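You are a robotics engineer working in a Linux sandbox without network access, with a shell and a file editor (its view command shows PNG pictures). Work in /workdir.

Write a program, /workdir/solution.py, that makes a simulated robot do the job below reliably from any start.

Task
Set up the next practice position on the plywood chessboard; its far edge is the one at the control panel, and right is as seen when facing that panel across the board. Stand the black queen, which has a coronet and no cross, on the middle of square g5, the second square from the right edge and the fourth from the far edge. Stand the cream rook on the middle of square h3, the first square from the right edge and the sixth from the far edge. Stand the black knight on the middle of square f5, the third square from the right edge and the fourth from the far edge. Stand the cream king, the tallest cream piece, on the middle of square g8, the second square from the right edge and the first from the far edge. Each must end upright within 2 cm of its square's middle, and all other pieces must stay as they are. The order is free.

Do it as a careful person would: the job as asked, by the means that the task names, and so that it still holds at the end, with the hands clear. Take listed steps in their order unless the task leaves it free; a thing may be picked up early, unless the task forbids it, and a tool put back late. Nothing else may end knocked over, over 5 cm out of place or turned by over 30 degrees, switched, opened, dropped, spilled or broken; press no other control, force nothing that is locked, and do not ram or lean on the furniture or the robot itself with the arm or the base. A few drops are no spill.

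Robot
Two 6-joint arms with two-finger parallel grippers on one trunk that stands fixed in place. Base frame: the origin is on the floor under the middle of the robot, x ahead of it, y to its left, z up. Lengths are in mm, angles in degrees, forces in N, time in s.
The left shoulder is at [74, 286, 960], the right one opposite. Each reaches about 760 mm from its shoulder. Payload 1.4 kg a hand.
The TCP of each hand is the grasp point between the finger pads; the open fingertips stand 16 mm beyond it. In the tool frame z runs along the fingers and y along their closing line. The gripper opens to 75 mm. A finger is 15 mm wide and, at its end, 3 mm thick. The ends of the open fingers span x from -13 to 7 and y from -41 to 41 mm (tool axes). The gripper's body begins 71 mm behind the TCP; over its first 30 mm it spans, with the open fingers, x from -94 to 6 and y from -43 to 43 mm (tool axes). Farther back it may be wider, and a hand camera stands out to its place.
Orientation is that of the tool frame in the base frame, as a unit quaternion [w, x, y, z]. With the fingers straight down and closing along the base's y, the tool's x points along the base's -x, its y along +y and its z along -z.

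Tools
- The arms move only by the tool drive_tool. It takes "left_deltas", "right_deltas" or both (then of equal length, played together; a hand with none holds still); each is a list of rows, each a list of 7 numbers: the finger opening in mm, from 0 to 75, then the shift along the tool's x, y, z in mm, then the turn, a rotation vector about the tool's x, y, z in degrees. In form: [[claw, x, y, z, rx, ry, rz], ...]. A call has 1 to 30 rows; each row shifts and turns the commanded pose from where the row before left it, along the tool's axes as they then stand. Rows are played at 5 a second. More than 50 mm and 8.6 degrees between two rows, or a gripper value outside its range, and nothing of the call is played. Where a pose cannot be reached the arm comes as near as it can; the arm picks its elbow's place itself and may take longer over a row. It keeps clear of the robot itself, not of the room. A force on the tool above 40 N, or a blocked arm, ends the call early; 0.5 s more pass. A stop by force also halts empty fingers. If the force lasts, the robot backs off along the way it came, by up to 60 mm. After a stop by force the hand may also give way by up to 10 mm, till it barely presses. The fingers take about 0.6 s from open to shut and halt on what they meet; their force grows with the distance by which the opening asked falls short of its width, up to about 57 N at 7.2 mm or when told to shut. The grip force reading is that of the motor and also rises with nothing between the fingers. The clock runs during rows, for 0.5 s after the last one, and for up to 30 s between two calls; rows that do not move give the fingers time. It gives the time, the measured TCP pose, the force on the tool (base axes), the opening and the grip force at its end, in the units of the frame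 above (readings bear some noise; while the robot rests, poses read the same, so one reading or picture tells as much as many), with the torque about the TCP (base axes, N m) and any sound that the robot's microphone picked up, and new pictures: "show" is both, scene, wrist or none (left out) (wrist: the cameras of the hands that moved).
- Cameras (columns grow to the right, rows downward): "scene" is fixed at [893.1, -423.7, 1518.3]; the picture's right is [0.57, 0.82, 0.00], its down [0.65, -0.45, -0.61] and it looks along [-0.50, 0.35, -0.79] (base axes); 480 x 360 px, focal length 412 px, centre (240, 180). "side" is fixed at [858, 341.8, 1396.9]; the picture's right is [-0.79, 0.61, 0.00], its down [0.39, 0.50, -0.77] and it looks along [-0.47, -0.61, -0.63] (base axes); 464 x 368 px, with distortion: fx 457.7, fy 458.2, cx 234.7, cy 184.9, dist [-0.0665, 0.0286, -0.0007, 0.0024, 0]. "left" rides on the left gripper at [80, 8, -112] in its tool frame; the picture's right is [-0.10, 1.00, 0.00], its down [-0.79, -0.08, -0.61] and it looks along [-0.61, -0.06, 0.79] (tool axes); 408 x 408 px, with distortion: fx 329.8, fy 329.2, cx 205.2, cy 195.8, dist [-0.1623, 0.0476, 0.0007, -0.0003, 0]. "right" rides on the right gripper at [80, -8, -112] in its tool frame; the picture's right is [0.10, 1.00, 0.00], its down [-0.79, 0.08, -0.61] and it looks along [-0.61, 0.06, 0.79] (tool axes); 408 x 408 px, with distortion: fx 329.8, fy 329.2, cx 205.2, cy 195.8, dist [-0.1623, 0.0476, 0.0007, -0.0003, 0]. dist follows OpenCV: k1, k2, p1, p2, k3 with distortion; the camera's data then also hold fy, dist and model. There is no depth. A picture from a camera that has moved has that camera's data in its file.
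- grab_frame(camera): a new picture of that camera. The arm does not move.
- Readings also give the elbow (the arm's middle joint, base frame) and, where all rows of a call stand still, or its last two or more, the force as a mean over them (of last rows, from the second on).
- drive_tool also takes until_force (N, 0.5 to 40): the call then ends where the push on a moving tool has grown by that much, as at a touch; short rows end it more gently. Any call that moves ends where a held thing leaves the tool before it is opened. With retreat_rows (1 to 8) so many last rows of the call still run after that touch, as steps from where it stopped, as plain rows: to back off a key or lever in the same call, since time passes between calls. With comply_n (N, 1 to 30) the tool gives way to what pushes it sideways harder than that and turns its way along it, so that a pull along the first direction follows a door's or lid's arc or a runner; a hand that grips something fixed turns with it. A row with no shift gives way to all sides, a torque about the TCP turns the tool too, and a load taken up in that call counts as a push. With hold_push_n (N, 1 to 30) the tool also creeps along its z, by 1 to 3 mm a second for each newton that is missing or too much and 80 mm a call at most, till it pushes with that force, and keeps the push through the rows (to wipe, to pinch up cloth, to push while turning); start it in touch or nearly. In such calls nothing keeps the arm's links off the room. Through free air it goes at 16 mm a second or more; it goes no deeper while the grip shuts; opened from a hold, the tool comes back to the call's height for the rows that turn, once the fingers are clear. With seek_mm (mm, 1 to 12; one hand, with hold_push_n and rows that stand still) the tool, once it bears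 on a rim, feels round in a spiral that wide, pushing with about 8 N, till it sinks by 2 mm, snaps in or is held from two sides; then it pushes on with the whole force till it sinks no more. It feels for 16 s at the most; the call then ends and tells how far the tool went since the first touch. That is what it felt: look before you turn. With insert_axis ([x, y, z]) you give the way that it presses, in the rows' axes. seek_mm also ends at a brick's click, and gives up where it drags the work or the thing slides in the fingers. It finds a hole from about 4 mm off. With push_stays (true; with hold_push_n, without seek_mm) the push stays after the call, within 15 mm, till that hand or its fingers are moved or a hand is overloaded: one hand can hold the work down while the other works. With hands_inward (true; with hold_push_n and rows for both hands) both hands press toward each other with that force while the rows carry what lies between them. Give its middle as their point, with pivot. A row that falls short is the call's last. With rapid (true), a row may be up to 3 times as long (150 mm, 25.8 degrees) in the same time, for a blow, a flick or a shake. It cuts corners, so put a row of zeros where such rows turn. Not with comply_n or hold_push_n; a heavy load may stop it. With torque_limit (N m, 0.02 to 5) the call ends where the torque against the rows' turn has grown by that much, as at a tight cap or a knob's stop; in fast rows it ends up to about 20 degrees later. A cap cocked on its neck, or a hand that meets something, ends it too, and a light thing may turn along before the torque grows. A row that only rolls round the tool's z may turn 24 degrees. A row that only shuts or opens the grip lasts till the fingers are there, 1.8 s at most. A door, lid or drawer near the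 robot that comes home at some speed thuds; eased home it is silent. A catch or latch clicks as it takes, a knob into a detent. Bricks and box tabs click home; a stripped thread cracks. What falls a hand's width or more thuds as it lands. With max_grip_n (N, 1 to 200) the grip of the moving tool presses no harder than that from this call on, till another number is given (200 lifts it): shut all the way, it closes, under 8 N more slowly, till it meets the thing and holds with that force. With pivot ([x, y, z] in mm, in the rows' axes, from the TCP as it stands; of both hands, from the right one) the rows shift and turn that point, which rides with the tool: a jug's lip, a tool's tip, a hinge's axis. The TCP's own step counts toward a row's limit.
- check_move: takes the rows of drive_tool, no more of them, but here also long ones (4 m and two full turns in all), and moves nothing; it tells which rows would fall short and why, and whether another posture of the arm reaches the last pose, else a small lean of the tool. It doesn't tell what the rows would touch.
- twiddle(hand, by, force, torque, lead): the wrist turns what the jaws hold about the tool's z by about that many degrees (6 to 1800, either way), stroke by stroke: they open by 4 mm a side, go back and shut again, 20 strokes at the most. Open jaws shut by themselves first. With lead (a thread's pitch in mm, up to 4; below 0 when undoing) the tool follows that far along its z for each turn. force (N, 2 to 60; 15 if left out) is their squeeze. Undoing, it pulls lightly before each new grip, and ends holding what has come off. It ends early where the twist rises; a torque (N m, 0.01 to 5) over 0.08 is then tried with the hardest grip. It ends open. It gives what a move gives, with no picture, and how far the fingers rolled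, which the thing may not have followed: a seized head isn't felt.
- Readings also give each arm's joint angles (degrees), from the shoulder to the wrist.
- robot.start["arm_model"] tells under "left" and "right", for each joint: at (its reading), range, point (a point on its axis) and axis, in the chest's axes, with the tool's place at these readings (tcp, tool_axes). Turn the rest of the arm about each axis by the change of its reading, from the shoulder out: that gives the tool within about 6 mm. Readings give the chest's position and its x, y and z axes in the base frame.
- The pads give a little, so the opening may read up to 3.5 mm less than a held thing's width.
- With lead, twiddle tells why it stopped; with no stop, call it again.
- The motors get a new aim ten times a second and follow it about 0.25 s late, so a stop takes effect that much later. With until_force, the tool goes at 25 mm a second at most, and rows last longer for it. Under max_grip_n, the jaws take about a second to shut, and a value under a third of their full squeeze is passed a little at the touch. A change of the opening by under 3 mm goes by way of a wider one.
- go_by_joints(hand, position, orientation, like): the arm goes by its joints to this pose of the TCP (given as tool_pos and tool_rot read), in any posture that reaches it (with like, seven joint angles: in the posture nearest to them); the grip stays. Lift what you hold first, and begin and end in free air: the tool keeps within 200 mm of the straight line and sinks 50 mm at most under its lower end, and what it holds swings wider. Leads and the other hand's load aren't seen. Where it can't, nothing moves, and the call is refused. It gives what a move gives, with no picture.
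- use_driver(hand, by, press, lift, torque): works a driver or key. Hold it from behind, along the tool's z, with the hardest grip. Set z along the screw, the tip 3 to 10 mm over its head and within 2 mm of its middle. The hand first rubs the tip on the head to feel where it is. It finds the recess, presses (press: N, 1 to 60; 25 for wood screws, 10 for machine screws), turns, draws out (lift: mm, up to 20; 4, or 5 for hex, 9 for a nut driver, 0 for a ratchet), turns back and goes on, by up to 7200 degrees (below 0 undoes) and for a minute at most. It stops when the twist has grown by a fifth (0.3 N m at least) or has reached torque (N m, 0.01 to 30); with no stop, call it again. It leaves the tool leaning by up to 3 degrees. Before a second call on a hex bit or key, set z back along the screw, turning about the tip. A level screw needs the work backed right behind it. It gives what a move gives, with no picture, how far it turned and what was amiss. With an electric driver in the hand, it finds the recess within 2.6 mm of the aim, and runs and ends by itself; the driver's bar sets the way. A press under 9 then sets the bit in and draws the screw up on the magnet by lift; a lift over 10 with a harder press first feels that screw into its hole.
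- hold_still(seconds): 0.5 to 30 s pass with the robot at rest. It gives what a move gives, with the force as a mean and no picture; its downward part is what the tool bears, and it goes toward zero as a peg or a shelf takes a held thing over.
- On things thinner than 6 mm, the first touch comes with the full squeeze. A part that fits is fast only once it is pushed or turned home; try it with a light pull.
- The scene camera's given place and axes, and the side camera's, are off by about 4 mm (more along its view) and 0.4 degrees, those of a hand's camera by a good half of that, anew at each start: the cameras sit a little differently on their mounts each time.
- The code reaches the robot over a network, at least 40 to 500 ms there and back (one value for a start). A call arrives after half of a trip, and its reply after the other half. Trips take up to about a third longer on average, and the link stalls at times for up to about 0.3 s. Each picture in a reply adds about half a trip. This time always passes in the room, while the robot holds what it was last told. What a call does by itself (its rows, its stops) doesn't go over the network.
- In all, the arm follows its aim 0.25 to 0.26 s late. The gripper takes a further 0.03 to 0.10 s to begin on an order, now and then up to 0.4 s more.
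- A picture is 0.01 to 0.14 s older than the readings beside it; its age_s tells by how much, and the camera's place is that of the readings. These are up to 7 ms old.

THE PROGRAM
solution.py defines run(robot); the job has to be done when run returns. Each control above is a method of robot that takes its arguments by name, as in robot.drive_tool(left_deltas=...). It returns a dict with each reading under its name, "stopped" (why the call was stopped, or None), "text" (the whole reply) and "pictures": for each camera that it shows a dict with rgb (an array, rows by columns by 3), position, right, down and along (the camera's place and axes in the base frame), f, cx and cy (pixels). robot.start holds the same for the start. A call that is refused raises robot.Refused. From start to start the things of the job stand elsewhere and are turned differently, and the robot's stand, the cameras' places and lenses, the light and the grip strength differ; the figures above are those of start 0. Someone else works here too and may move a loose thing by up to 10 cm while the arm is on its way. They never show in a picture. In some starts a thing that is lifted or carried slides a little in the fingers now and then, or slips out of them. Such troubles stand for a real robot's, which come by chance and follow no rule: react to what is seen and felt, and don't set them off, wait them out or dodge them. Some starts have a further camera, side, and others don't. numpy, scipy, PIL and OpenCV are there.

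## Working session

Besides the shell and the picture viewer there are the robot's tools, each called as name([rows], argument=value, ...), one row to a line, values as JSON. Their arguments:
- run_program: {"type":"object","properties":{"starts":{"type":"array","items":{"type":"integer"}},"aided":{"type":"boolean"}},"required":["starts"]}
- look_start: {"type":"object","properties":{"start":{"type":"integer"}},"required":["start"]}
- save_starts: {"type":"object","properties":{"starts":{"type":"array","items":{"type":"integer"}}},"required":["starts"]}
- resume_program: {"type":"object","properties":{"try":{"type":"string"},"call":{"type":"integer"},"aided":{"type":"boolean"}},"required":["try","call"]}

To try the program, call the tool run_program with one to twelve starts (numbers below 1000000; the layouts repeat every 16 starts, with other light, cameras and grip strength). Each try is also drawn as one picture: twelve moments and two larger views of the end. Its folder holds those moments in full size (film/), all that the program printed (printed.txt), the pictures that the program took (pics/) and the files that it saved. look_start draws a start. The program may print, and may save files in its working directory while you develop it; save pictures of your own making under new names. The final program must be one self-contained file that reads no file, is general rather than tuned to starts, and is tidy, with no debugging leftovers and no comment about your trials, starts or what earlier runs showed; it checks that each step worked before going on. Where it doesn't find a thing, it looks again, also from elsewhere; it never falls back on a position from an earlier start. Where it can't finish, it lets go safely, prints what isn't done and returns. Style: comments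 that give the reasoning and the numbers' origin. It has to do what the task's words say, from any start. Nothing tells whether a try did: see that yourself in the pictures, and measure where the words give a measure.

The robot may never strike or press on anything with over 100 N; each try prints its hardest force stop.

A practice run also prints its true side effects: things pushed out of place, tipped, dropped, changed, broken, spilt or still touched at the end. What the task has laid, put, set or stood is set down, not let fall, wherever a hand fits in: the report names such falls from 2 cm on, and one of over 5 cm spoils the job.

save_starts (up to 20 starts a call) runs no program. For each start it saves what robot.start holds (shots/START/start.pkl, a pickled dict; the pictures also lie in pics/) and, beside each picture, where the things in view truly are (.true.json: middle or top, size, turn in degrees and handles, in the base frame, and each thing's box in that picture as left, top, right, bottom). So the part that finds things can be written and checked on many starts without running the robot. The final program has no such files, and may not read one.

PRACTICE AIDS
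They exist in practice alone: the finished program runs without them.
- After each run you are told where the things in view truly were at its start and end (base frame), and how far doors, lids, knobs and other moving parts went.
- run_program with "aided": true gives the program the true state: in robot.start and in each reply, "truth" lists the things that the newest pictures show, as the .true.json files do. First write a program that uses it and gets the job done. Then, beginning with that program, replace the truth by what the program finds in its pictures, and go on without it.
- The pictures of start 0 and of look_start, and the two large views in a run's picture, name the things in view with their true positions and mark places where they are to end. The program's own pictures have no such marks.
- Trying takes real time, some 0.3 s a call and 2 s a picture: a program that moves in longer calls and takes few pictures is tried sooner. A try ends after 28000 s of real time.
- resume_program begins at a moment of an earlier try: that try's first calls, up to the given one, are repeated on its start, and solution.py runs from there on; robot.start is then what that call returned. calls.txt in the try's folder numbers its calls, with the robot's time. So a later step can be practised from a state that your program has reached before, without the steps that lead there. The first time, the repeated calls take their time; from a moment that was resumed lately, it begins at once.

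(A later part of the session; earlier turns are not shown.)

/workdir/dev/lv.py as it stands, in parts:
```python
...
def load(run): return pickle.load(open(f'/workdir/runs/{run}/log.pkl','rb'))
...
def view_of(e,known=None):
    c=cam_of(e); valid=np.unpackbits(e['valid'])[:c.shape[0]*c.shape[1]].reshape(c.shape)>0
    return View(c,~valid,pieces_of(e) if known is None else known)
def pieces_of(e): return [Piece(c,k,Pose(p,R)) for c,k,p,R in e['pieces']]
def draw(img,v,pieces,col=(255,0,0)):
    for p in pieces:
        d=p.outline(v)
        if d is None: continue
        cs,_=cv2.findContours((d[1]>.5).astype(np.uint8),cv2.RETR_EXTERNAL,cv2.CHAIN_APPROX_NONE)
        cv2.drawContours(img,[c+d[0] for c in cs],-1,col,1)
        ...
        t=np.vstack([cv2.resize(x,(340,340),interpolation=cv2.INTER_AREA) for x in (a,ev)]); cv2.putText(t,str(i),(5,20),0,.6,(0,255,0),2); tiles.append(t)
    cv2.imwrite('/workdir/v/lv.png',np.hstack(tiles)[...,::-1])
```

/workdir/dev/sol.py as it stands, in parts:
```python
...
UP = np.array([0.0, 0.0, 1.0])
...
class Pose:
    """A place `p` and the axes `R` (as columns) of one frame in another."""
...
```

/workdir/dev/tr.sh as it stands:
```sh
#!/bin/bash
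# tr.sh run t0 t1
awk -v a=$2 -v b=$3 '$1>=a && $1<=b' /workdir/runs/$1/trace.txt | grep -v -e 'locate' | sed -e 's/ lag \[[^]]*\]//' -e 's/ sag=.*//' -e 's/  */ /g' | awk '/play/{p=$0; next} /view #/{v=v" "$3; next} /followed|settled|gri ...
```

```bash
cd /workdir && export OMP_NUM_THREADS=1 && cat > dev/kn.py <<'E'
import sys,glob; sys.path.insert(0,'/workdir/dev')
from lv import *
def wrap(a): return (a+180)%360-180
rows=[]
for d in sorted(sum([glob.glob('/workdir/runs/'+a+'*') for a in sys.argv[1:]],[])):
    run=d.split('/')[-1]; o,L=load(run); H=[e for e in L if e['name']=='hand']
    def st(e):
        h=Pose(*e['hand']); t=[t for t in e['truth'] or [] if t['name']=='black knight']
        if not t: return None
        t=t[0]; rel=np.array(t['centre'])-o-h.p; f=np.cross(h.R[:,1],UP); yaw=np.degrees(np.arctan2(f[1],f[0]))
        return dict(hd=wrap(t['yaw']-yaw),fw=rel@f,sd=rel@h.R[:,1],h=h.p[2]-(t['foot_top_z'][0]-o[2]),w=e['width'],tilt=np.degrees(np.arccos(-h.R[2,2])),t=t['tilt'])
    S=[st(e) for e in H]
    for i in range(1,len(H)):
        a,b=S[i-1],S[i]
        if a and b and np.hypot(a['fw'],a['sd'])<9 and a['h']<52 and b['w']<a['w']-8 and not H[i-1]['load']:
            j=i
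            while j+1<len(H) and H[j+1]['load'] and S[j+1] and S[j+1]['w']>1: j+=1
            c=S[j]; rows.append((a['hd'],f"{run:12s} tilt {a['tilt']:.0f} h {b['h']:.0f} | heading {a['hd']:5.0f} {b['hd']:5.0f} {c['hd']:5.0f} | fw {a['fw']:4.0f} {b['fw']:4.0f} {c['fw']:4.0f} | w {b['w']:.1f} {c['w']:.1f} | end tilt {c['t']} h {c['h']:.0f}"))
for _,r in sorted(rows): print(r)
E
python3 dev/kn.py 016 017 019 020
```

```text
019_start15  tilt 45 h 38 | heading  -176  -175  -175 | fw   -2   -1   -2 | w 18.7 18.7 | end tilt 0 h 38
016_start0   tilt 45 h 39 | heading  -169  -179  -179 | fw    0   -2   -2 | w 16.5 16.5 | end tilt 0 h 39
020_start22  tilt 45 h 33 | heading  -164  -172  -172 | fw   -3   -4   -5 | w 18.7 12.9 | end tilt 0 h 54
017_start6   tilt 45 h 38 | heading  -164  -179  -180 | fw   -3   -5   -6 | w 16.4 16.4 | end tilt 0 h 38
017_start7   tilt 48 h 35 | heading  -153  -174  -174 | fw   -1   -2   -4 | w 18.2 18.2 | end tilt 0 h 35
017_start8   tilt 45 h 44 | heading  -153  -178  -179 | fw   -4  -11  -10 | w 12.9 12.9 | end tilt 1 h 44
019_start24  tilt 45 h 38 | heading  -153  -177  -178 | fw   -4   -8   -9 | w 13.9 13.7 | end tilt 1 h 38
017_start9   tilt 42 h 37 | heading   -32   -18    -6 | fw    0   -4   -6 | w 16.7 13.9 | end tilt 7 h 41
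020_start19  tilt 46 h 46 | heading   -14   -14   -15 | fw   -2    1    1 | w 15.8 15.6 | end tilt 0 h 46
019_start13  tilt 42 h 44 | heading    -4    -4    -4 | fw    2    2    3 | w 17.7 17.7 | end tilt 1 h 44
019_start10  tilt 39 h 37 | heading    -2     0     0 | fw    0   -0   -0 | w 19.6 19.6 | end tilt 0 h 37
020_start19  tilt 42 h 45 | heading    18    14     6 | fw    1   -1    7 | w 15.6 13.4 | end tilt 1 h 58
016_start4   tilt 45 h 46 | heading    23    10    10 | fw    4   -1   -1 | w 14.7 14.7 | end tilt 1 h 46
019_start10  tilt 42 h 45 | heading    54    -2    -2 | fw   -0  -12  -12 | w 11.9 11.9 | end tilt 2 h 45
019_start12  tilt 42 h 44 | heading    95    95    94 | fw   -1   -1   -1 | w 29.8 29.8 | end tilt 0 h 44
016_start0   tilt 45 h 47 | heading   112  -179  -179 | fw    1  -20  -20 | w 8.8 8.7 | end tilt 1 h 47
016_start2   tilt 42 h 42 | heading   114   115   116 | fw   -2   -1   -0 | w 30.8 30.8 | end tilt 1 h 42
019_start14  tilt 39 h 34 | heading   154   173  -180 | fw   -4   -5   -8 | w 17.9 15.9 | end tilt 1 h 35
020_start11  tilt 42 h 37 | heading   161  -178  -178 | fw   -2   -8  -12 | w 14.0 11.5 | end tilt 2 h 40
016_start1   tilt 48 h 37 | heading   163   173   172 | fw   -1   -1   -2 | w 19.0 19.0 | end tilt 1 h 38
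020_start11  tilt 42 h 44 | heading   178  -180   180 | fw   -1   -2   -3 | w 14.3 14.0 | end tilt 1 h 44
020_start22  tilt 39 h 37 | heading   180   180  -180 | fw   -2   -2   -2 | w 18.7 18.7 | end tilt 0 h 37
```

```bash
cd /workdir && export OMP_NUM_THREADS=1; bash dev/tr.sh 020_start11 228 243;  bash dev/tr.sh 020_start22 566 582; grep -A6 ' map ' runs/020_start22/trace.txt | grep king | tail -8 | head -2 | sed 's/  */ /g'; for r in 11:236 22:575; do awk -v t=${r#*:} '$1>t && /view #/{print $3; exit}' runs/020_start${r%:*}/trace.txt; done
```

```text
 230.9[-184.6 -148.9 58.1] el 74.5 w 15.9 gf 22.8 F [6.5, 0.4, -0.3]  | followed miss=[-0.7 -0.6 -0.1] dq=[-0.2 -0.2 0.3 -0.1 -0.3 0.1]
 #86 #87 #88  230.9 held cream rook [-184.7 -149.5 19.5] shift [-0. -0. 2.] g 390 a 737 b 19 TRUE [-185. -150.] z22.0 tilt 2 yaw -102.0
 233.7[-186.8 -111.3 57.9] el 74.1 w 15.9 gf 22.5 F [-10.9, -2.0, -0.6]  | followed miss=[ 1.5 -0.7 0.1] dq=[-0.1 -0. 0.1 -0.4 0. -0.3]
  236.4 INJECT rook stop
  236.4 TROUBLE why=the move was cut short: injected
 #89  237.6 TROUBLE why=the cream rook has slipped out of the fingers
 241.5[-185.4 -112.9 125.6] el 63.4 w 39.1 gf 0.0 F [-6.9, -0.7, -3.6]  | followed miss=[ 1.2 1.4 -0.1] dq=[ 0.2 0.5 -1. 0.6 -0. -0.1]
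 242.9[-250.9 -156.6 183.1] el 51.8 w 75.0 gf 0.0 F [3.9, 0.5, 0.3]  | followed miss=[ 0.3 0.6 -3.1] dq=[ 0.2 0.4 -0.1 -0. 0.1 0.2]
 566.4[ -35.7 -209.3 68.4] el 46.6 w 21.4 gf 23.3 F [10.2, 0.3, -1.6]  | followed miss=[1.2 1. 1.6] dq=[ 0.1 0. -0.2 -0.2 -0.1 0.1]
 #218 #219 #220  566.4 held cream king [ -37.6 -210. 13.6] shift [0.6 1. 0.6] g 187 a 198 b 18 TRUE [ -37. -209.] z13.0 tilt 1 yaw 148.0
 569.1[ -53.3 -228.1 62.9] el 48.8 w 21.4 gf 23.7 F [13.5, -0.1, -1.5]  | followed miss=[ 1.9 -2.7 7.1] dq=[-0.2 -0.5 -0.2 -0.3 0.1 0.1]
 570.3[ -50.6 -230.9 75.9] el 47.4 w 21.4 gf 23.1 F [-0.8, 0.2, -2.4]  | settled by=[-0.2 -0.1 -1. 0.5 0.1 0.2] miss=[-0.8 0.1 -5.9]
 571.6[ -51.4 -230.8 69.9] el 48.7 w 21.4 gf 23.3 F [-0.4, -0.5, -0.6]  | settled by=[ 0. 0.1 1. -0.9 0.1 0. ] miss=[-0. 0. 0.1]
  575.4 INJECT king stop
  575.4 TROUBLE why=the move was cut short: injected
 #221  576.6 TROUBLE why=the cream king has slipped out of the fingers
 580.4[ -48.7 -233.3 130.8] el 37.8 w 42.5 gf 0.0 F [-15.9, 0.4, -2.2]  | followed miss=[-1.2 0.9 -7.2] dq=[ 0.1 0.6 0. 0.2 -0.1 0.2]
 612.9 cream king [ -52.4 -231.9 -6. ] -51 [3584.7 5195.3] margin -46 TRUE [ -50. -233.] z-10.0 tilt 0 yaw 139.0
 651.8 cream king [ -52.4 -231.9 -6. ] -51 [3691.7 5314.7] margin -45 TRUE [ -50. -233.] z-10.0 tilt 0 yaw 139.0
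#89
#221
```

```bash
cd /workdir && export OMP_NUM_THREADS=1; cat > dev/pv.py <<'E'
# usage: pv.py run:idx ...  -> plain pictures with map outlines
import sys; sys.path.insert(0,'/workdir/dev')
from lv import *
tiles=[]; cache={}
for a in sys.argv[1:]:
    run,i=a.split(':'); 
    if run not in cache: cache[run]=load(run)
    o,L=cache[run]; e=L[int(i)]; v=view_of(e); img=np.clip(v.camera.rgb*(200/np.percentile(v.camera.rgb,97)),0,255).astype(np.uint8)
    P=pieces_of(e); draw(img,v,[P[k] for k in e['load']])
    t=cv2.resize(img,(int(img.shape[1]*340/img.shape[0]),340),interpolation=cv2.INTER_AREA); cv2.putText(t,a[4:],(5,20),0,.6,(0,255,0),2); tiles.append(t)
    for t in e['truth'] or []:
        if any(t['name'].endswith(P[k].kind) and np.linalg.norm(np.array(t['centre'])-o-P[k].middle)<70 for k in e['load']): print(a,t['name'],np.array(t['centre'])-o,t['tilt'],t['foot_top_z'])
cv2.imwrite('/workdir/v/lv.png',np.hstack(tiles)[...,::-1])
E
python3 dev/pv.py 020_start11:86 020_start11:89 020_start22:221 020_start22:224
```

```text
020_start11:86 white rook [-185. -150.   49.] 2 [813.0, 867.0]
020_start11:89 white rook [-232. -111.    8.] 108 [775.0, 823.0]
020_start22:221 white king [ -52. -231.   34.] 4 [781.0, 869.0]
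```

View /workdir/v/lv.png

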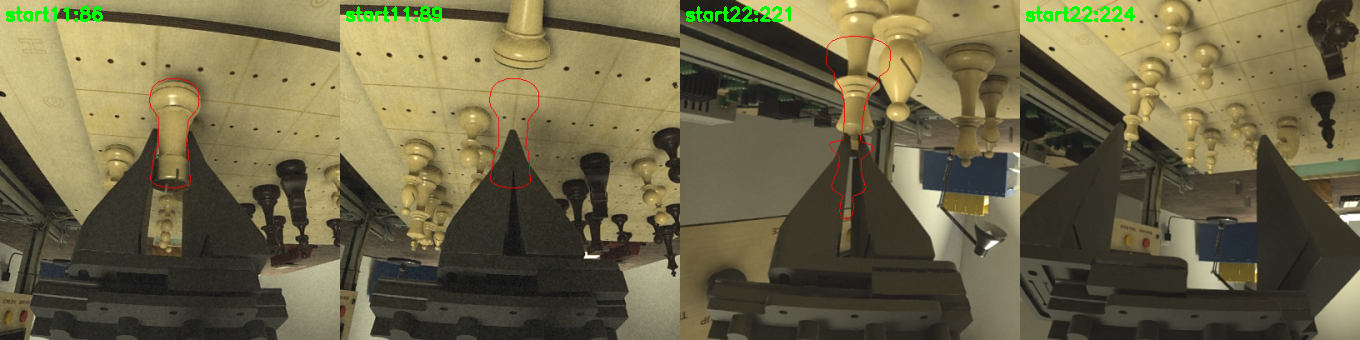

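```bash
cd /workdir && ls . dev parts && wc -l parts/*.py && cat parts/10_head.py
```

```text
.:
dev
parts
pics
runs
shots
solution.py
start0
v

dev:
build.py
cam.py
exp1.py
exp2.py
exp3.py
exp4.py
explore_base.py
held.py
holes.py
inject.py
kin.py
kn.py
lv.py
mont.py
pv.py
rec.py
reg0.py
sm.py
sol.py
t1.py
t10.py
t11.py
t12.py
t13.py
t14.py
t15.py
t16.py
t17.py
t18.py
t19.py
t2.py
t20.py
t21.py
t22.py
t23.py
t3.py
t4.py
t5.py
t6.py
t7.py
t8.py
t9.py
tr.sh
view.py

parts:
10_head.py
20_pieces.py
30_hand.py
40_plan.py
50_work.py
  311 parts/10_head.py
  321 parts/20_pieces.py
  280 parts/30_hand.py
  235 parts/40_plan.py
  365 parts/50_work.py
 1512 total
"""Move four chess pieces to their squares on the plywood board.

The joint readings miss the true hand by millimetres and degrees, so everything
is measured against the board: its drilled holes fix the pose of each picture,
and the pieces are found by fitting their outlines to several such pictures.

Unless stated otherwise, lengths are mm and poses are in the board frame: origin
in the middle of the playing surface, x from the right edge (file h) to the left
edge, y from the far edge (rank 8, at the control panel) to the near edge, z up.
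"""
import collections
import contextlib
import copy
import functools
import itertools

import cv2
import numpy as np
from scipy import ndimage, sparse
from scipy.linalg import block_diag
from scipy.sparse.csgraph import dijkstra
from scipy.spatial import cKDTree
from scipy.spatial.transform import Rotation

# Colour, kind, name of the square, its count from the right and the far edge.
JOBS = [("black", "queen", "g5", 2, 4), ("black", "knight", "f5", 3, 4),
        ("cream", "rook", "h3", 1, 6), ("cream", "king", "g8", 2, 1)]

# The board's own build, measured in pictures of it: 8 x 8 squares on a sheet
# that lies on a wider deck, three holes along the file in every square, and
# screws and holes round the deck's rim.
SQUARE, HOLE_STEP = 54.0, 19.7
HALF_FIELD, HALF_DECK, DECK_Z = 4 * SQUARE, 290.0, -6.0
MIDDLES = (np.arange(8) - 3.5) * SQUARE
MARKS = np.array(
    [(x, y + d, 0.0) for x in MIDDLES for y in MIDDLES for d in (-HOLE_STEP, 0, HOLE_STEP)]
    + [(x, y, DECK_Z) for x in (-280, 280) for y in (-280, -140, 0, 140, 280)]
    + [(x, y, DECK_Z) for x in (-140, 140) for y in (-280, 280)])
PANEL = np.array([(-195, -385, -41), (195, -312, 255)], float)  # the control panel's lowest and highest corner
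BOARD_SEEN = 25  # holes that a fixed camera must match; a wrong fit matches under 10

UP = np.array([0.0, 0.0, 1.0])


class Trouble(Exception):
    """A step did not work out; the message says what was seen or felt."""


# ---------------------------------------------------------------- geometry

def turn(rotation_vector):
    return cv2.Rodrigues(np.asarray(rotation_vector, float))[0]


def turn_vector(matrix):
    return Rotation.from_matrix(matrix).as_rotvec()


def about_z(degrees):
    return turn(UP * np.radians(degrees))


def cross_matrix(v):
    return np.array([[0, -v[2], v[1]], [v[2], 0, -v[0]], [-v[1], v[0], 0]])


def box_corners(low, high):
    return np.array(list(itertools.product(*zip(low, high))), float)


class Pose:
    """A place `p` and the axes `R` (as columns) of one frame in another."""

    def __init__(self, p, R=None):
        self.p = np.array(p, float)
        self.R = np.eye(3) if R is None else np.array(R, float)

    def __matmul__(self, other):
        return Pose(self.apply(other.p), self.R @ other.R)

    def apply(self, points):
        return points @ self.R.T + self.p

    def inverse(self):
        return Pose(-self.p @ self.R, self.R.T)

    def shifted(self, shift):
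        return Pose(self.p + shift, self.R)

    def nudged(self, twist):
        """Turned about its own origin by twist[:3] (rad), shifted by twist[3:]."""
        return Pose(self.p + twist[3:], turn(twist[:3]) @ self.R)

    def twist_to(self, other):
        return np.r_[turn_vector(other.R @ self.R.T), other.p - self.p]

    def line_to(self, other, mm, degrees=6.0):
        """Poses on the straight way to another one, at most so far apart."""
        twist = self.twist_to(other)
        count = int(max(np.linalg.norm(twist[3:]) / mm, np.degrees(np.linalg.norm(twist[:3])) / degrees)) + 1
        return [self.nudged(twist * (i + 1) / count) for i in range(count)]


def lever(arm):
    """Turns a rigid body's twist at one point into its twist `arm` farther on."""
    matrix = np.eye(6)
    matrix[3:, :3] = -cross_matrix(arm)
    return matrix


def spread(degrees, mm):
    """Covariance of a twist with these standard deviations (scalars or per axis)."""
    return np.diag(np.r_[np.radians(degrees) * np.ones(3), mm * np.ones(3)] ** 2)


# ---------------------------------------------------------------- cameras

class Camera:
    """One picture with its lens and pose."""

    def __init__(self, picture):
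        self.rgb = np.asarray(picture["rgb"])
        self.shape = self.rgb.shape[:2]
        # The given axes are rounded; take the nearest true rotation.
        u, _, vt = np.linalg.svd(np.array([picture[k] for k in ("right", "down", "along")], float).T)
        self.pose = Pose(picture["position"], u @ vt)
        self.focal = np.array([picture["f"], picture.get("fy", picture["f"])], float)
        self.centre = np.array([picture["cx"], picture["cy"]], float)
        self.dist = np.array(picture.get("dist", np.zeros(5)), float)

    def at(self, pose):
        moved = copy.copy(self)
        moved.pose = pose
        return moved

    def local(self, points):
        return (points - self.pose.p) @ self.pose.R

    def pixels(self, local):
        """Pixels of points in camera axes. The lens formula holds only near the
        field of view, so points far outside are drawn in to 56 degrees."""
        depth = np.maximum(local[..., 2], np.hypot(local[..., 0], local[..., 1]) / 1.5 + 1e-6)
        x, y = local[..., 0] / depth, local[..., 1] / depth
        k1, k2, p1, p2, k3 = self.dist
        r2 = x * x + y * y
        gain = 1 + r2 * (k1 + r2 * (k2 + r2 * k3))
        return np.stack([x * gain + 2 * p1 * x * y + p2 * (r2 + 2 * x * x),
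                         y * gain + p1 * (r2 + 2 * y * y) + 2 * p2 * x * y], -1) * self.focal + self.centre

    def project(self, points):
        return self.pixels(self.local(points))

    def inside(self, uv):
        return (uv >= 0).all(-1) & (uv[..., 0] <= self.shape[1] - 1) & (uv[..., 1] <= self.shape[0] - 1)

    def ground(self, uv, height):
        """Where the rays of pixels (..., 2) meet a level plane; far away if they do not."""
        lens = np.array([[self.focal[0], 0, self.centre[0]], [0, self.focal[1], self.centre[1]], [0, 0, 1]])
        rays = cv2.undistortPoints(np.array(uv, float).reshape(-1, 1, 2), lens, self.dist)[:, 0]
        rays = np.c_[rays, np.ones(len(rays))] @ self.pose.R.T
        length = (height - self.pose.p[2]) / np.minimum(rays[:, 2], -1e-4)
        return (self.pose.p[:2] + rays[:, :2] * length[:, None]).reshape(uv.shape)

    def covered_by(self, solids, margin):
        """Mask of the pixels within `margin` pixels of some convex point sets."""
        mask = np.zeros(self.shape, np.uint8)
        for points in solids:
            local = self.local(points)
            if (local[:, 2] > 0).any():
                cv2.fillConvexPoly(mask, cv2.convexHull(np.rint(self.pixels(local)).astype(np.int32)), 1)
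        return cv2.dilate(mask, np.ones((2 * margin + 1,) * 2, np.uint8)) > 0


def sample(image, uv):
    """Bilinear values of an image at pixels (..., 2); zero outside."""
    return ndimage.map_coordinates(image, [uv[..., 1], uv[..., 0]], order=1, prefilter=False)


def brightness(rgb):
    """Mean of red and green, in which plywood is brightest against the rest."""
    return rgb[..., :2].astype(np.float32).mean(2)


def yellowness(rgb):
    """Log of red over blue: it follows the material and hardly the shading."""
    smooth = cv2.GaussianBlur(rgb.astype(np.float32), (0, 0), 0.7) + 3
    return np.log(smooth[..., 0] / smooth[..., 2])


def find_spots(rgb):
    """Small dark spots on a light ground, as rows of (column, row, weight)."""
    grey = brightness(rgb)
    contrast = np.zeros_like(grey)
    # A 3 mm hole is 1 to 10 pixels wide; it must be darker than all of a ring round it.
    for radius, blur in ((2, 0.6), (3, 0.8), (5, 1.0), (8, 1.3)):
        smooth = cv2.GaussianBlur(grey, (0, 0), blur)
        ring = cv2.circle(np.zeros((2 * radius + 1,) * 2, np.uint8), (radius, radius), radius, 1, 1)
        around = cv2.erode(smooth, ring, borderType=cv2.BORDER_REPLICATE)
        contrast = np.maximum(contrast, (around - smooth) / (around + 10))
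    smooth = cv2.GaussianBlur(grey, (0, 0), 0.7)
    ground = cv2.morphologyEx(smooth, cv2.MORPH_CLOSE, np.ones((11, 11), np.uint8))
    peaks = ((contrast > 0.04) & (smooth <= cv2.erode(smooth, np.ones((5, 5), np.uint8)))
             & (ground > 0.35 * np.percentile(smooth, 92)))
    padded = np.pad(smooth, 6, mode="edge")
    offsets = np.mgrid[-6:7, -6:7][::-1]
    spots = []
    for v, u in np.argwhere(peaks[3:-3, 3:-3]) + 3:
        # Centre of the part that is darker than 60 % of the way up to the ring.
        patch, c = padded[v:v + 13, u:u + 13], contrast[v, u]
        level = patch[6, 6] + 0.6 * c * (patch[6, 6] + 10) / (1 - c)
        labels = cv2.connectedComponents((patch < level).astype(np.uint8), connectivity=4)[1]
        mass = (labels == labels[6, 6]) * (level - patch)
        spots.append([*((u, v) + (offsets * mass).sum((1, 2)) / mass.sum()), min(c / 0.2, 1.0)])
    return np.array(spots).reshape(-1, 3)


def fit_marks(camera, spots, twist, prior):
    """Pull a camera pose onto the spots nearest to the board's marks.

    Returns a score (about the number of marks hit, less the surprise under the
    prior information matrix), the twist and the information the marks gave."""
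    score, gained = 0.0, np.zeros((6, 6))
    for gate in (5, 3, 2, 1.5, 1.2, 1.2):  # pixels, narrowing as the fit settles
        moved = camera.at(camera.pose.nudged(twist))
        uv = moved.project(MARKS)
        seen = np.flatnonzero(moved.inside(uv))
        if len(seen) < 3 or len(spots) < 3:
            return -np.inf, twist, gained
        miss, nearest = cKDTree(spots[:, :2]).query(uv[seen])
        close = miss < 1.5 * gate
        seen, miss, found = seen[close], miss[close], spots[nearest[close]]
        slope = np.stack([(camera.at(moved.pose.nudged(step)).project(MARKS[seen]) - uv[seen]) / step.sum()
                          for step in np.diag([1e-4] * 3 + [1e-2] * 3)], -1)
        weight = np.sqrt(found[:, 2] / (1 + (2 * miss / gate) ** 2)) / (0.35 * gate)
        rows = (slope * weight[:, None, None]).reshape(-1, 6)
        errors = ((found[:, :2] - uv[seen]) * weight[:, None]).ravel()
        gained = rows.T @ rows
        twist = twist + np.linalg.solve(gained + prior, rows.T @ errors - prior @ twist)
        score = (found[:, 2] * np.exp(-miss ** 2)).sum()
    return score - 0.25 * twist @ prior @ twist, twist, gained


def register(camera, covariance, tries):
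    """Find the camera's true pose near its given one, from the board's holes.

    The holes nearly repeat every 18 mm, so many poses drawn from `covariance`
    are rated first and the best are fitted. Returns as fit_marks does."""
    spots = find_spots(camera.rgb)
    heat = np.zeros(camera.shape, np.float32)
    heat[tuple(np.rint(spots[:, 1::-1]).astype(int).clip(0, np.array(camera.shape) - 1).T)] = spots[:, 2]
    heat = cv2.GaussianBlur(heat, (0, 0), 2.0) - cv2.GaussianBlur(heat, (0, 0), 7.0)
    local = camera.local(MARKS)
    marks = MARKS[np.hypot(local[:, 0], local[:, 1]) < 1.2 * local[:, 2]] - camera.pose.p

    def rate(twists):
        axes = Rotation.from_rotvec(twists[:, :3]).as_matrix() @ camera.pose.R
        return np.concatenate([
            sample(heat, camera.pixels((marks - twists[i:i + 2000, None, 3:]) @ axes[i:i + 2000])).sum(1)
            for i in range(0, len(twists), 2000)])

    random, root = np.random.default_rng(0), np.linalg.cholesky(covariance)
    twists = 1.2 * random.standard_normal((tries, 6)) @ root.T
    twists = twists[np.argsort(-rate(twists))[:tries // 80]]
    for scale in (0.25, 0.08):
        near = twists[:, None] + scale * random.standard_normal((len(twists), 24, 6)) @ root.T
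        near[:, 0] = twists
        rating = rate(near.reshape(-1, 6)).reshape(len(twists), -1)
        twists = near[np.arange(len(near)), rating.argmax(1)][np.argsort(-rating.max(1))]
    prior = np.linalg.inv(covariance)
    return max((fit_marks(camera, spots, twist, prior) for twist in [np.zeros(6), *twists[:tries // 600 + 3]]),
               key=lambda fit: fit[0])


def find_board(camera):
    """The board's pose in the base frame as one camera sees it, and the fit's score.

    The rows of holes run along the files, which leaves a half turn open. The
    goal squares lie at the right edge and the arms reach only the nearer half
    of the board, so the right edge is the one that faces the robot."""
    spots = find_spots(camera.rgb)
    if len(spots) < 20:
        return -np.inf, None
    # At the true height and heading the spots, dropped onto the plane, repeat
    # every square across the files and every third of a square along them.
    yaws, periods = np.arange(-89.5, 90, 0.5), np.array([SQUARE, SQUARE / 3])
    axes = np.array([about_z(yaw)[:2, :2] for yaw in yaws])
    guesses = []
    for height in np.arange(600, 950, 4.0):
        plan = camera.ground(spots[:, :2], height) @ axes
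        waves = (spots[:, 2:] * np.exp(2j * np.pi * plan / periods)).sum(1)
        k = np.abs(waves).prod(1).argmax()
        guesses.append((np.abs(waves[k]).prod(), height, yaws[k], np.angle(waves[k]) / (2 * np.pi) * periods))
    fits = []
    for _, height, yaw, phase in sorted(guesses, key=lambda guess: -guess[0])[:3]:
        # Which row is which: a mark in view counts for a place if it is hit and
        # a little against it if not. The board's middle lies between two files
        # and between two holes.
        steps = np.mgrid[4:24, -45:45].reshape(2, -1).T + 0.5
        middles = np.c_[phase + steps * periods, np.full(len(steps), height)] @ about_z(yaw).T
        uv = camera.project(middles[:, None] + MARKS @ about_z(yaw).T)
        miss, nearest = cKDTree(spots[:, :2]).query(uv, distance_upper_bound=4)
        hits = np.r_[spots[:, 2], 0][nearest] ** 0.5 * np.exp(-(miss / 2) ** 2)
        rating = ((hits - 0.15) * camera.inside(uv) * np.where(MARKS[:, 2] < 0, 3, 1)).sum(1)
        board = Pose(middles[rating.argmax()], about_z(yaw))
        seen = camera.at(board.inverse() @ camera.pose)
        # What is still open: a few mm of the board, and the camera's mounting.
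        score, twist, _ = register(seen, lever(seen.pose.p) @ spread(0.5, 6) @ lever(seen.pose.p).T, 3000)
        board = camera.pose @ seen.pose.nudged(twist).inverse()
        # The board is level; any slope found is the camera's own error.
        fits.append((score, Pose(board.p, about_z(np.degrees(turn_vector(board.R)[2])))))
    return max(fits, key=lambda fit: fit[0])
```

```bash
cd /workdir && cat parts/20_pieces.py
```

```text
# ---------------------------------------------------------------- pieces

# The set's turned outlines as (height, radius), measured in close pictures.
PROFILES = {
    "pawn": [(0, 12.5), (5, 12.5), (8, 9.5), (12, 7.5), (16, 4.6), (24, 3.2), (25, 7.2), (27, 7.2),
             (29, 3.6), (33, 6), (37, 6.9), (41, 5.5), (44, 1.5)],
    "rook": [(0, 14), (6, 14), (9, 11), (12, 10.5), (14, 8.5), (36, 7), (38, 8.7), (53, 9.7)],
    "knight": [(0, 14.5), (6, 14.5), (10, 11.5)],
    "bishop": [(0, 14), (7, 14), (10, 10), (13, 9.5), (16, 7), (22, 4.8), (33, 3.5), (35, 9.5), (37, 9.5),
               (39, 5), (43, 6.5), (48, 7), (53, 5.5), (60, 2), (63, 3.1), (66, 1.5)],
    "queen": [(0, 16), (7, 16), (11, 11.5), (14, 11), (19, 7.5), (26, 5.2), (43, 4), (45, 10.5), (47, 10.5),
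              (52, 5.3), (58, 5.6), (67, 9), (69, 8.5), (71, 2.5), (76, 2)],
    "king": [(0, 16.5), (8, 16.5), (12, 12), (15, 11.5), (21, 7.5), (29, 5.3), (47, 4.3), (49, 11), (51, 11),
             (56, 5.6), (62, 6), (70, 8.7), (72, 8), (75, 2.5), (79, 3.5), (83, 3.5), (86, 2)],
}
# The knight's flat neck and head, facing +x: (height, back, front, half thickness).
HORSE = [(9, -10, 11, 8.5), (18, -14, 13, 8), (24, -13, 11, 7.5), (32, -14, 5, 5.5), (35, -13, 17, 5),
         (42, -12, 16, 4.5), (50, -8, 7, 5), (59, -1, 3, 4)]


def build_slabs(kind):
    """A piece as a stack of convex slabs, each given by points on its rim."""
    angles = np.linspace(0, 2 * np.pi, 16, endpoint=False)
    rings = [np.c_[r * np.cos(angles), r * np.sin(angles), np.full(16, z)] for z, r in PROFILES[kind]]
    slabs = [np.r_[low, high] for low, high in zip(rings, rings[1:])]
    if kind == "knight":
        rings = [np.tile([(x, y, z) for x in (back, front) for y in (-half, half)], (4, 1))
                 for z, back, front, half in HORSE]
        slabs += [np.r_[low, high] for low, high in zip(rings, rings[1:])]
    return np.array(slabs, float)


SLABS = {kind: build_slabs(kind) for kind in PROFILES}


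class Piece:
    """A chessman; its pose has its origin in the middle of its foot."""

    def __init__(self, colour, kind, pose):
        self.colour, self.kind, self.pose = colour, kind, pose
        self.height = SLABS[kind][..., 2].max()
        self.radius = PROFILES[kind][0][1]
        self.middle = pose.apply(UP * self.height / 2)
        self.outlines = {}

    def __str__(self):
        return f"{self.colour} {self.kind}"

    def at(self, pose):
        return Piece(self.colour, self.kind, pose)

    def standing(self):
        """On the playing surface or, beside that, on the deck."""
        place = self.pose.p[:2]
        return self.at(Pose(np.r_[place, DECK_Z if np.abs(place).max() > HALF_FIELD else 0], self.pose.R))

    def points(self):
        return self.pose.apply(SLABS[self.kind])

    def outline(self, view):
        """(corner, coverage of the pixels from there on) in a view, or None."""
        if view.number not in self.outlines:
            self.outlines[view.number] = draw_outline(view.camera, self.points())
        return self.outlines[view.number]


def draw_outline(camera, slabs):
    local = camera.local(slabs)
    if local[..., 2].min() < 25:
        return None
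    uv = camera.pixels(local)
    low, high = np.floor(uv.min((0, 1))).astype(int) - 1, np.ceil(uv.max((0, 1))).astype(int) + 2
    if (high < 0).any() or (low >= camera.shape[::-1]).any():
        return None
    # Drawn three times as fine and averaged, for edges finer than a pixel.
    fine = np.zeros(tuple(3 * (high - low)[::-1]), np.uint8)
    for slab in np.rint(((uv - low) * 3 + 1) * 16).astype(np.int32):
        cv2.fillConvexPoly(fine, cv2.convexHull(slab), 255, shift=4)
    return low, cv2.resize(fine, tuple(high - low), interpolation=cv2.INTER_AREA).astype(np.float32) / 255


def overlap(corner_a, shape_a, corner_b, shape_b):
    """Slices into two image patches for the part they share, or None."""
    left, top = max(corner_a[0], corner_b[0]), max(corner_a[1], corner_b[1])
    right = min(corner_a[0] + shape_a[1], corner_b[0] + shape_b[1])
    bottom = min(corner_a[1] + shape_a[0], corner_b[1] + shape_b[0])
    if left >= right or top >= bottom:
        return None
    return [np.s_[top - c[1]:bottom - c[1], left - c[0]:right - c[0]] for c in (corner_a, corner_b)]


def soft_step(value, middle, width):
    return np.clip(0.5 + (value - middle) / width, 0, 1).astype(np.float32)


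class View:
    """A picture with its true pose, and for each pixel how much more it looks
    like a black or a cream piece than like bare wood (-1 to 1).

    Only pixels with the deck behind them count: against the dark table a black
    piece does not show. `hidden` marks what the robot or the panel covers, and
    `known` are the pieces thought to be there, which are not taken for wood."""

    numbers = itertools.count()

    def __init__(self, camera, hidden, known):
        self.camera, self.number = camera, next(View.numbers)
        ground = camera.ground(np.dstack(np.mgrid[:camera.shape[0], :camera.shape[1]][::-1]), DECK_Z)
        self.valid = (np.abs(ground).max(-1) < HALF_DECK - 6) & ~hidden
        self.evidence = {colour: np.zeros(camera.shape, np.float32) for colour in ("black", "cream")}
        open_ground = self.valid & (self.cover(known, 5) < 0.1)
        if open_ground.sum() < 1500:
            self.valid[:] = False
            return
        # The median takes out the holes. Light and tint drift over the board, so
        # bare wood is described by smooth fits that disregard what stands out.
        grey = np.log(cv2.medianBlur(brightness(camera.rgb), 3) + 3)
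        yellow = cv2.medianBlur(yellowness(camera.rgb), 3)
        x, y = (ground / HALF_DECK).clip(-1, 1).transpose(2, 0, 1)
        terms = np.dstack([np.ones_like(x), x, y, x * x, x * y, y * y])
        bare = open_ground & (grey > np.percentile(grey[open_ground], 80) - 0.6)
        shade = grey - smooth_fit(terms, grey, bare, 0.12)
        bare = open_ground & (shade > -0.45)
        on_field = (np.abs(ground).max(-1) < HALF_FIELD)
        tint = yellow - smooth_fit(np.dstack([terms, on_field]), yellow, bare, 0.025)
        # Black pieces have about a quarter of the wood's brightness and are less yellow;
        # deep shadows have two fifths and stay yellow. These count for nothing.
        dim = soft_step(-shade, 0.72, 0.4)
        black = dim * cv2.dilate(soft_step(-shade - 1.5 * tint, 1.15, 0.3), np.ones((3, 3), np.uint8))
        cream = soft_step(tint, 0.08, 0.1) * (1 - dim)
        wood = 1 - dim - cream
        self.evidence = {"black": (black - wood) * self.valid, "cream": (cream - wood) * self.valid}

    def cover(self, pieces, grow=1):
        """How far each pixel is covered by some pieces, grown to squares of `grow` pixels."""
        cover = np.zeros(self.camera.shape, np.float32)
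        for corner, drawn in filter(None, (piece.outline(self) for piece in pieces)):
            shared = overlap((0, 0), cover.shape, corner, drawn.shape)
            if shared:
                cover[shared[0]] = np.maximum(cover[shared[0]], drawn[shared[1]])
        return cv2.dilate(cover, np.ones((grow, grow), np.uint8))

    def distance(self, piece):
        return np.linalg.norm(piece.middle - self.camera.pose.p)

    def pixel_worth(self, piece):
        """Square mm of a piece per pixel, counted less in coarse pictures."""
        size = self.distance(piece) / self.camera.focal[0]
        return size ** 2 * min(1.0, 0.8 / size)

    def gain(self, piece, others, corner, shape):
        """For a patch of pixels: how much better each is explained if `piece`
        covers it, and whether it could be seen there, given the other pieces."""
        own, behind, free = (np.zeros(shape, np.float32) for _ in range(3))
        shared = overlap(corner, shape, (0, 0), self.camera.shape)
        if shared is None:
            return own, free
        own[shared[0]], free[shared[0]] = self.evidence[piece.colour][shared[1]], self.valid[shared[1]]
        near = [(other, other.outline(self)) for other in others]
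        near = [(self.distance(other), other, overlap(corner, shape, drawn[0], drawn[1].shape), drawn[1])
                for other, drawn in near if drawn and overlap(corner, shape, drawn[0], drawn[1].shape)]
        depth = self.distance(piece)
        for distance, other, (here, there), cover in sorted(near, key=lambda item: -item[0]):
            if distance < depth:
                free[here] *= 1 - cover[there]
            else:
                theirs = np.zeros(shape, np.float32)
                theirs[shared[0]] = self.evidence[other.colour][shared[1]]
                behind[here] += cover[there] * (theirs[here] - behind[here])
        return (own - behind) * free, free

    def support(self, piece, others):
        """(gain, visible area) of a piece in this view, in square mm."""
        drawn = piece.outline(self)
        if drawn is None:
            return np.zeros(2)
        maps = self.gain(piece, others, drawn[0], drawn[1].shape)
        return np.array([(m * drawn[1]).sum() for m in maps]) * self.pixel_worth(piece)


def smooth_fit(terms, values, use, scale):
    """Robust least-squares fit of an image by some terms, over the pixels `use`."""
    rows, target = terms[use][::7], values[use][::7]
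    weight, ridge = np.ones(len(rows)), 1e-4 * len(rows) * np.diag([0.0] + [1.0] * (rows.shape[1] - 1))
    for _ in range(8):
        factors = np.linalg.solve((rows.T * weight) @ rows + ridge, (rows.T * weight) @ target)
        weight = 1 / (1 + ((target - rows @ factors) / scale) ** 2)
    return terms @ factors


def support(piece, others, views):
    return sum(view.support(piece, others) for view in views)


def slide_to_fit(piece, others, views, reach, axes=np.eye(3)[:2]):
    """Shift a piece by up to `reach` along `axes` to where it explains most.

    Over a few mm an outline only shifts in the picture, so one correlation for
    each view rates all the places. Returns the gain and the shifted piece."""
    steps = np.linspace(-reach, reach, 21)
    shifts = np.array(list(itertools.product(steps, repeat=len(axes)))) @ axes
    total = -1e-3 * (shifts ** 2).sum(1)
    for view in views:
        drawn = piece.outline(view)
        if drawn is not None:
            centre = piece.pose.apply(UP * piece.height / 3)
            moves = view.camera.project(centre + shifts) - view.camera.project(centre)
            margin = min(int(np.abs(moves).max()) + 2, 60)
            gain, _ = view.gain(piece, others, drawn[0] - margin, tuple(np.add(drawn[1].shape, 2 * margin)))
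            rating = cv2.matchTemplate(gain, drawn[1], cv2.TM_CCORR)
            total = total + sample(rating, moves + margin) * view.pixel_worth(piece)
    return total.max(), piece.at(piece.pose.shifted(shifts[total.argmax()]))


def likeness(piece, others, views):
    """Support as a measure of kind. A piece's colour fades at its rim, which
    would favour the smaller of two like shapes; the bonus on area evens that out."""
    gain, area = support(piece, others, views)
    return gain + 0.15 * area


def variants(piece):
    """A piece of every kind in the place of this one; knights in twelve headings."""
    return [Piece(piece.colour, kind, Pose(piece.pose.p, about_z(heading)))
            for kind in PROFILES for heading in (range(0, 360, 30) if kind == "knight" else [0])]


def refine(piece, others, views, identify):
    """Best place for an upright piece and, with `identify`, its best kind."""
    def rating(trial):
        return likeness(trial, others, views)

    trials = sorted(variants(piece), key=rating)[-4:] if identify else [piece]
    piece = max((slide_to_fit(trial, others, views, 7)[1] for trial in trials), key=rating)
    if piece.kind == "knight":
        piece = max((piece.at(piece.pose.nudged(np.radians([0, 0, by, 0, 0, 0]))) for by in (0, -8, 8, -16, 16)), key=rating)
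    return slide_to_fit(piece.standing(), others, views, 2.5)[1]


def unexplained(pieces, views):
    """Places where several views show a piece's colour that no known piece
    accounts for, as (strength, colour, place), the strongest first."""
    cell = 3.0
    plan = np.dstack(np.meshgrid(*[np.arange(-HALF_DECK + 10, HALF_DECK - 10, cell)] * 2, indexing="ij"))
    column = np.array([np.dstack([plan, np.full(plan.shape[:2], z)]) for z in (3, 9, 17, 28)])
    totals, seen = {"black": 0.0, "cream": 0.0}, 0.0
    for view in views:
        free = view.valid * (1 - view.cover(pieces))
        uv = view.camera.project(column)
        seen = seen + sample(free, uv).mean(0)
        for colour in totals:
            # Bare wood in one view outweighs the colour in another, which may belong to a neighbour.
            left = view.evidence[colour] * free
            totals[colour] = totals[colour] + sample(np.minimum(left, 2 * left), uv).mean(0)
    found = []
    for colour, total in totals.items():
        strength = ndimage.gaussian_filter(total / (seen + 1), 0.7)
        peaks = (strength == ndimage.maximum_filter(strength, 7)) & (strength > 0.15) & (seen > 1)
        found += [(s, colour, np.r_[xy, 0.0]) for s, xy in zip(strength[peaks], plan[peaks])]
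    return sorted(found, key=lambda item: -item[0])


def is_real(piece, others, views):
    """A piece must explain a good part of its outline, seen from two sides."""
    seen = np.array([view.support(piece, others) for view in views])
    gain, area = seen.sum(0)
    return gain > 0.22 * area and gain > 200 and (seen[:, 0] > 40).sum() >= 2


def crowding(piece, others):
    """Those of the others that leave no room for a piece."""
    return [other for other in others if np.linalg.norm(piece.pose.p - other.pose.p) < piece.radius + other.radius - 4]


def map_pieces(known, views):
    """The pieces that explain the views, starting from those known before."""
    pieces = list(known)
    for _ in range(5):
        changed = False
        for _, colour, place in unexplained(pieces, views):
            # Two pieces in a row can look like one between them, so a new piece
            # takes the place of any that are in its way if it explains more.
            piece = Piece(colour, "pawn", Pose(place)).standing()
            if any(np.linalg.norm(place - other.pose.p) < 12 for other in pieces):
                continue
            rest = [other for other in pieces if other not in crowding(piece, pieces)]
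            if support(piece, rest, views)[0] > 0:
                piece = refine(piece, rest, views, True)
                rivals = crowding(piece, pieces)
                rest = [other for other in pieces if other not in rivals]
                if is_real(piece, rest, views) and (support(piece, rest, views)[0]
                                                    > 1.05 * sum(support(rival, rest, views)[0] for rival in rivals)):
                    pieces, changed = rest + [piece], True
        for old in list(pieces):
            pieces.remove(old)
            gain, area = support(old, pieces, views)
            new = old if area < 300 else refine(old, pieces, views, changed or gain < 0.5 * area)
            # What these views hardly show stays as it was known.
            if area < 300 or is_real(new, pieces, views):
                pieces.append(new)
            changed |= new not in pieces or new.kind != old.kind
        if not changed:
            break
    return pieces


WITHIN_REACH = 70.0  # the hand gets no farther across the board than file c


def surprise(pieces, views):
    """What some views show within the hand's reach that is not on the map, or None."""
    for piece in pieces:
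        gain, area = support(piece, [other for other in pieces if other is not piece], views)
        if piece.pose.p[0] < WITHIN_REACH and area > 200 and gain < -0.4 * area:
            return f"the {piece} is no longer where it was"
    for strength, colour, place in unexplained(pieces, views):
        piece = Piece(colour, "pawn", Pose(place))
        if strength > 0.35 and place[0] < WITHIN_REACH and not crowding(piece, pieces):
            if is_real(refine(piece, pieces, views, False), pieces, views):
                return f"something {colour} has turned up on the board"
    return None
```

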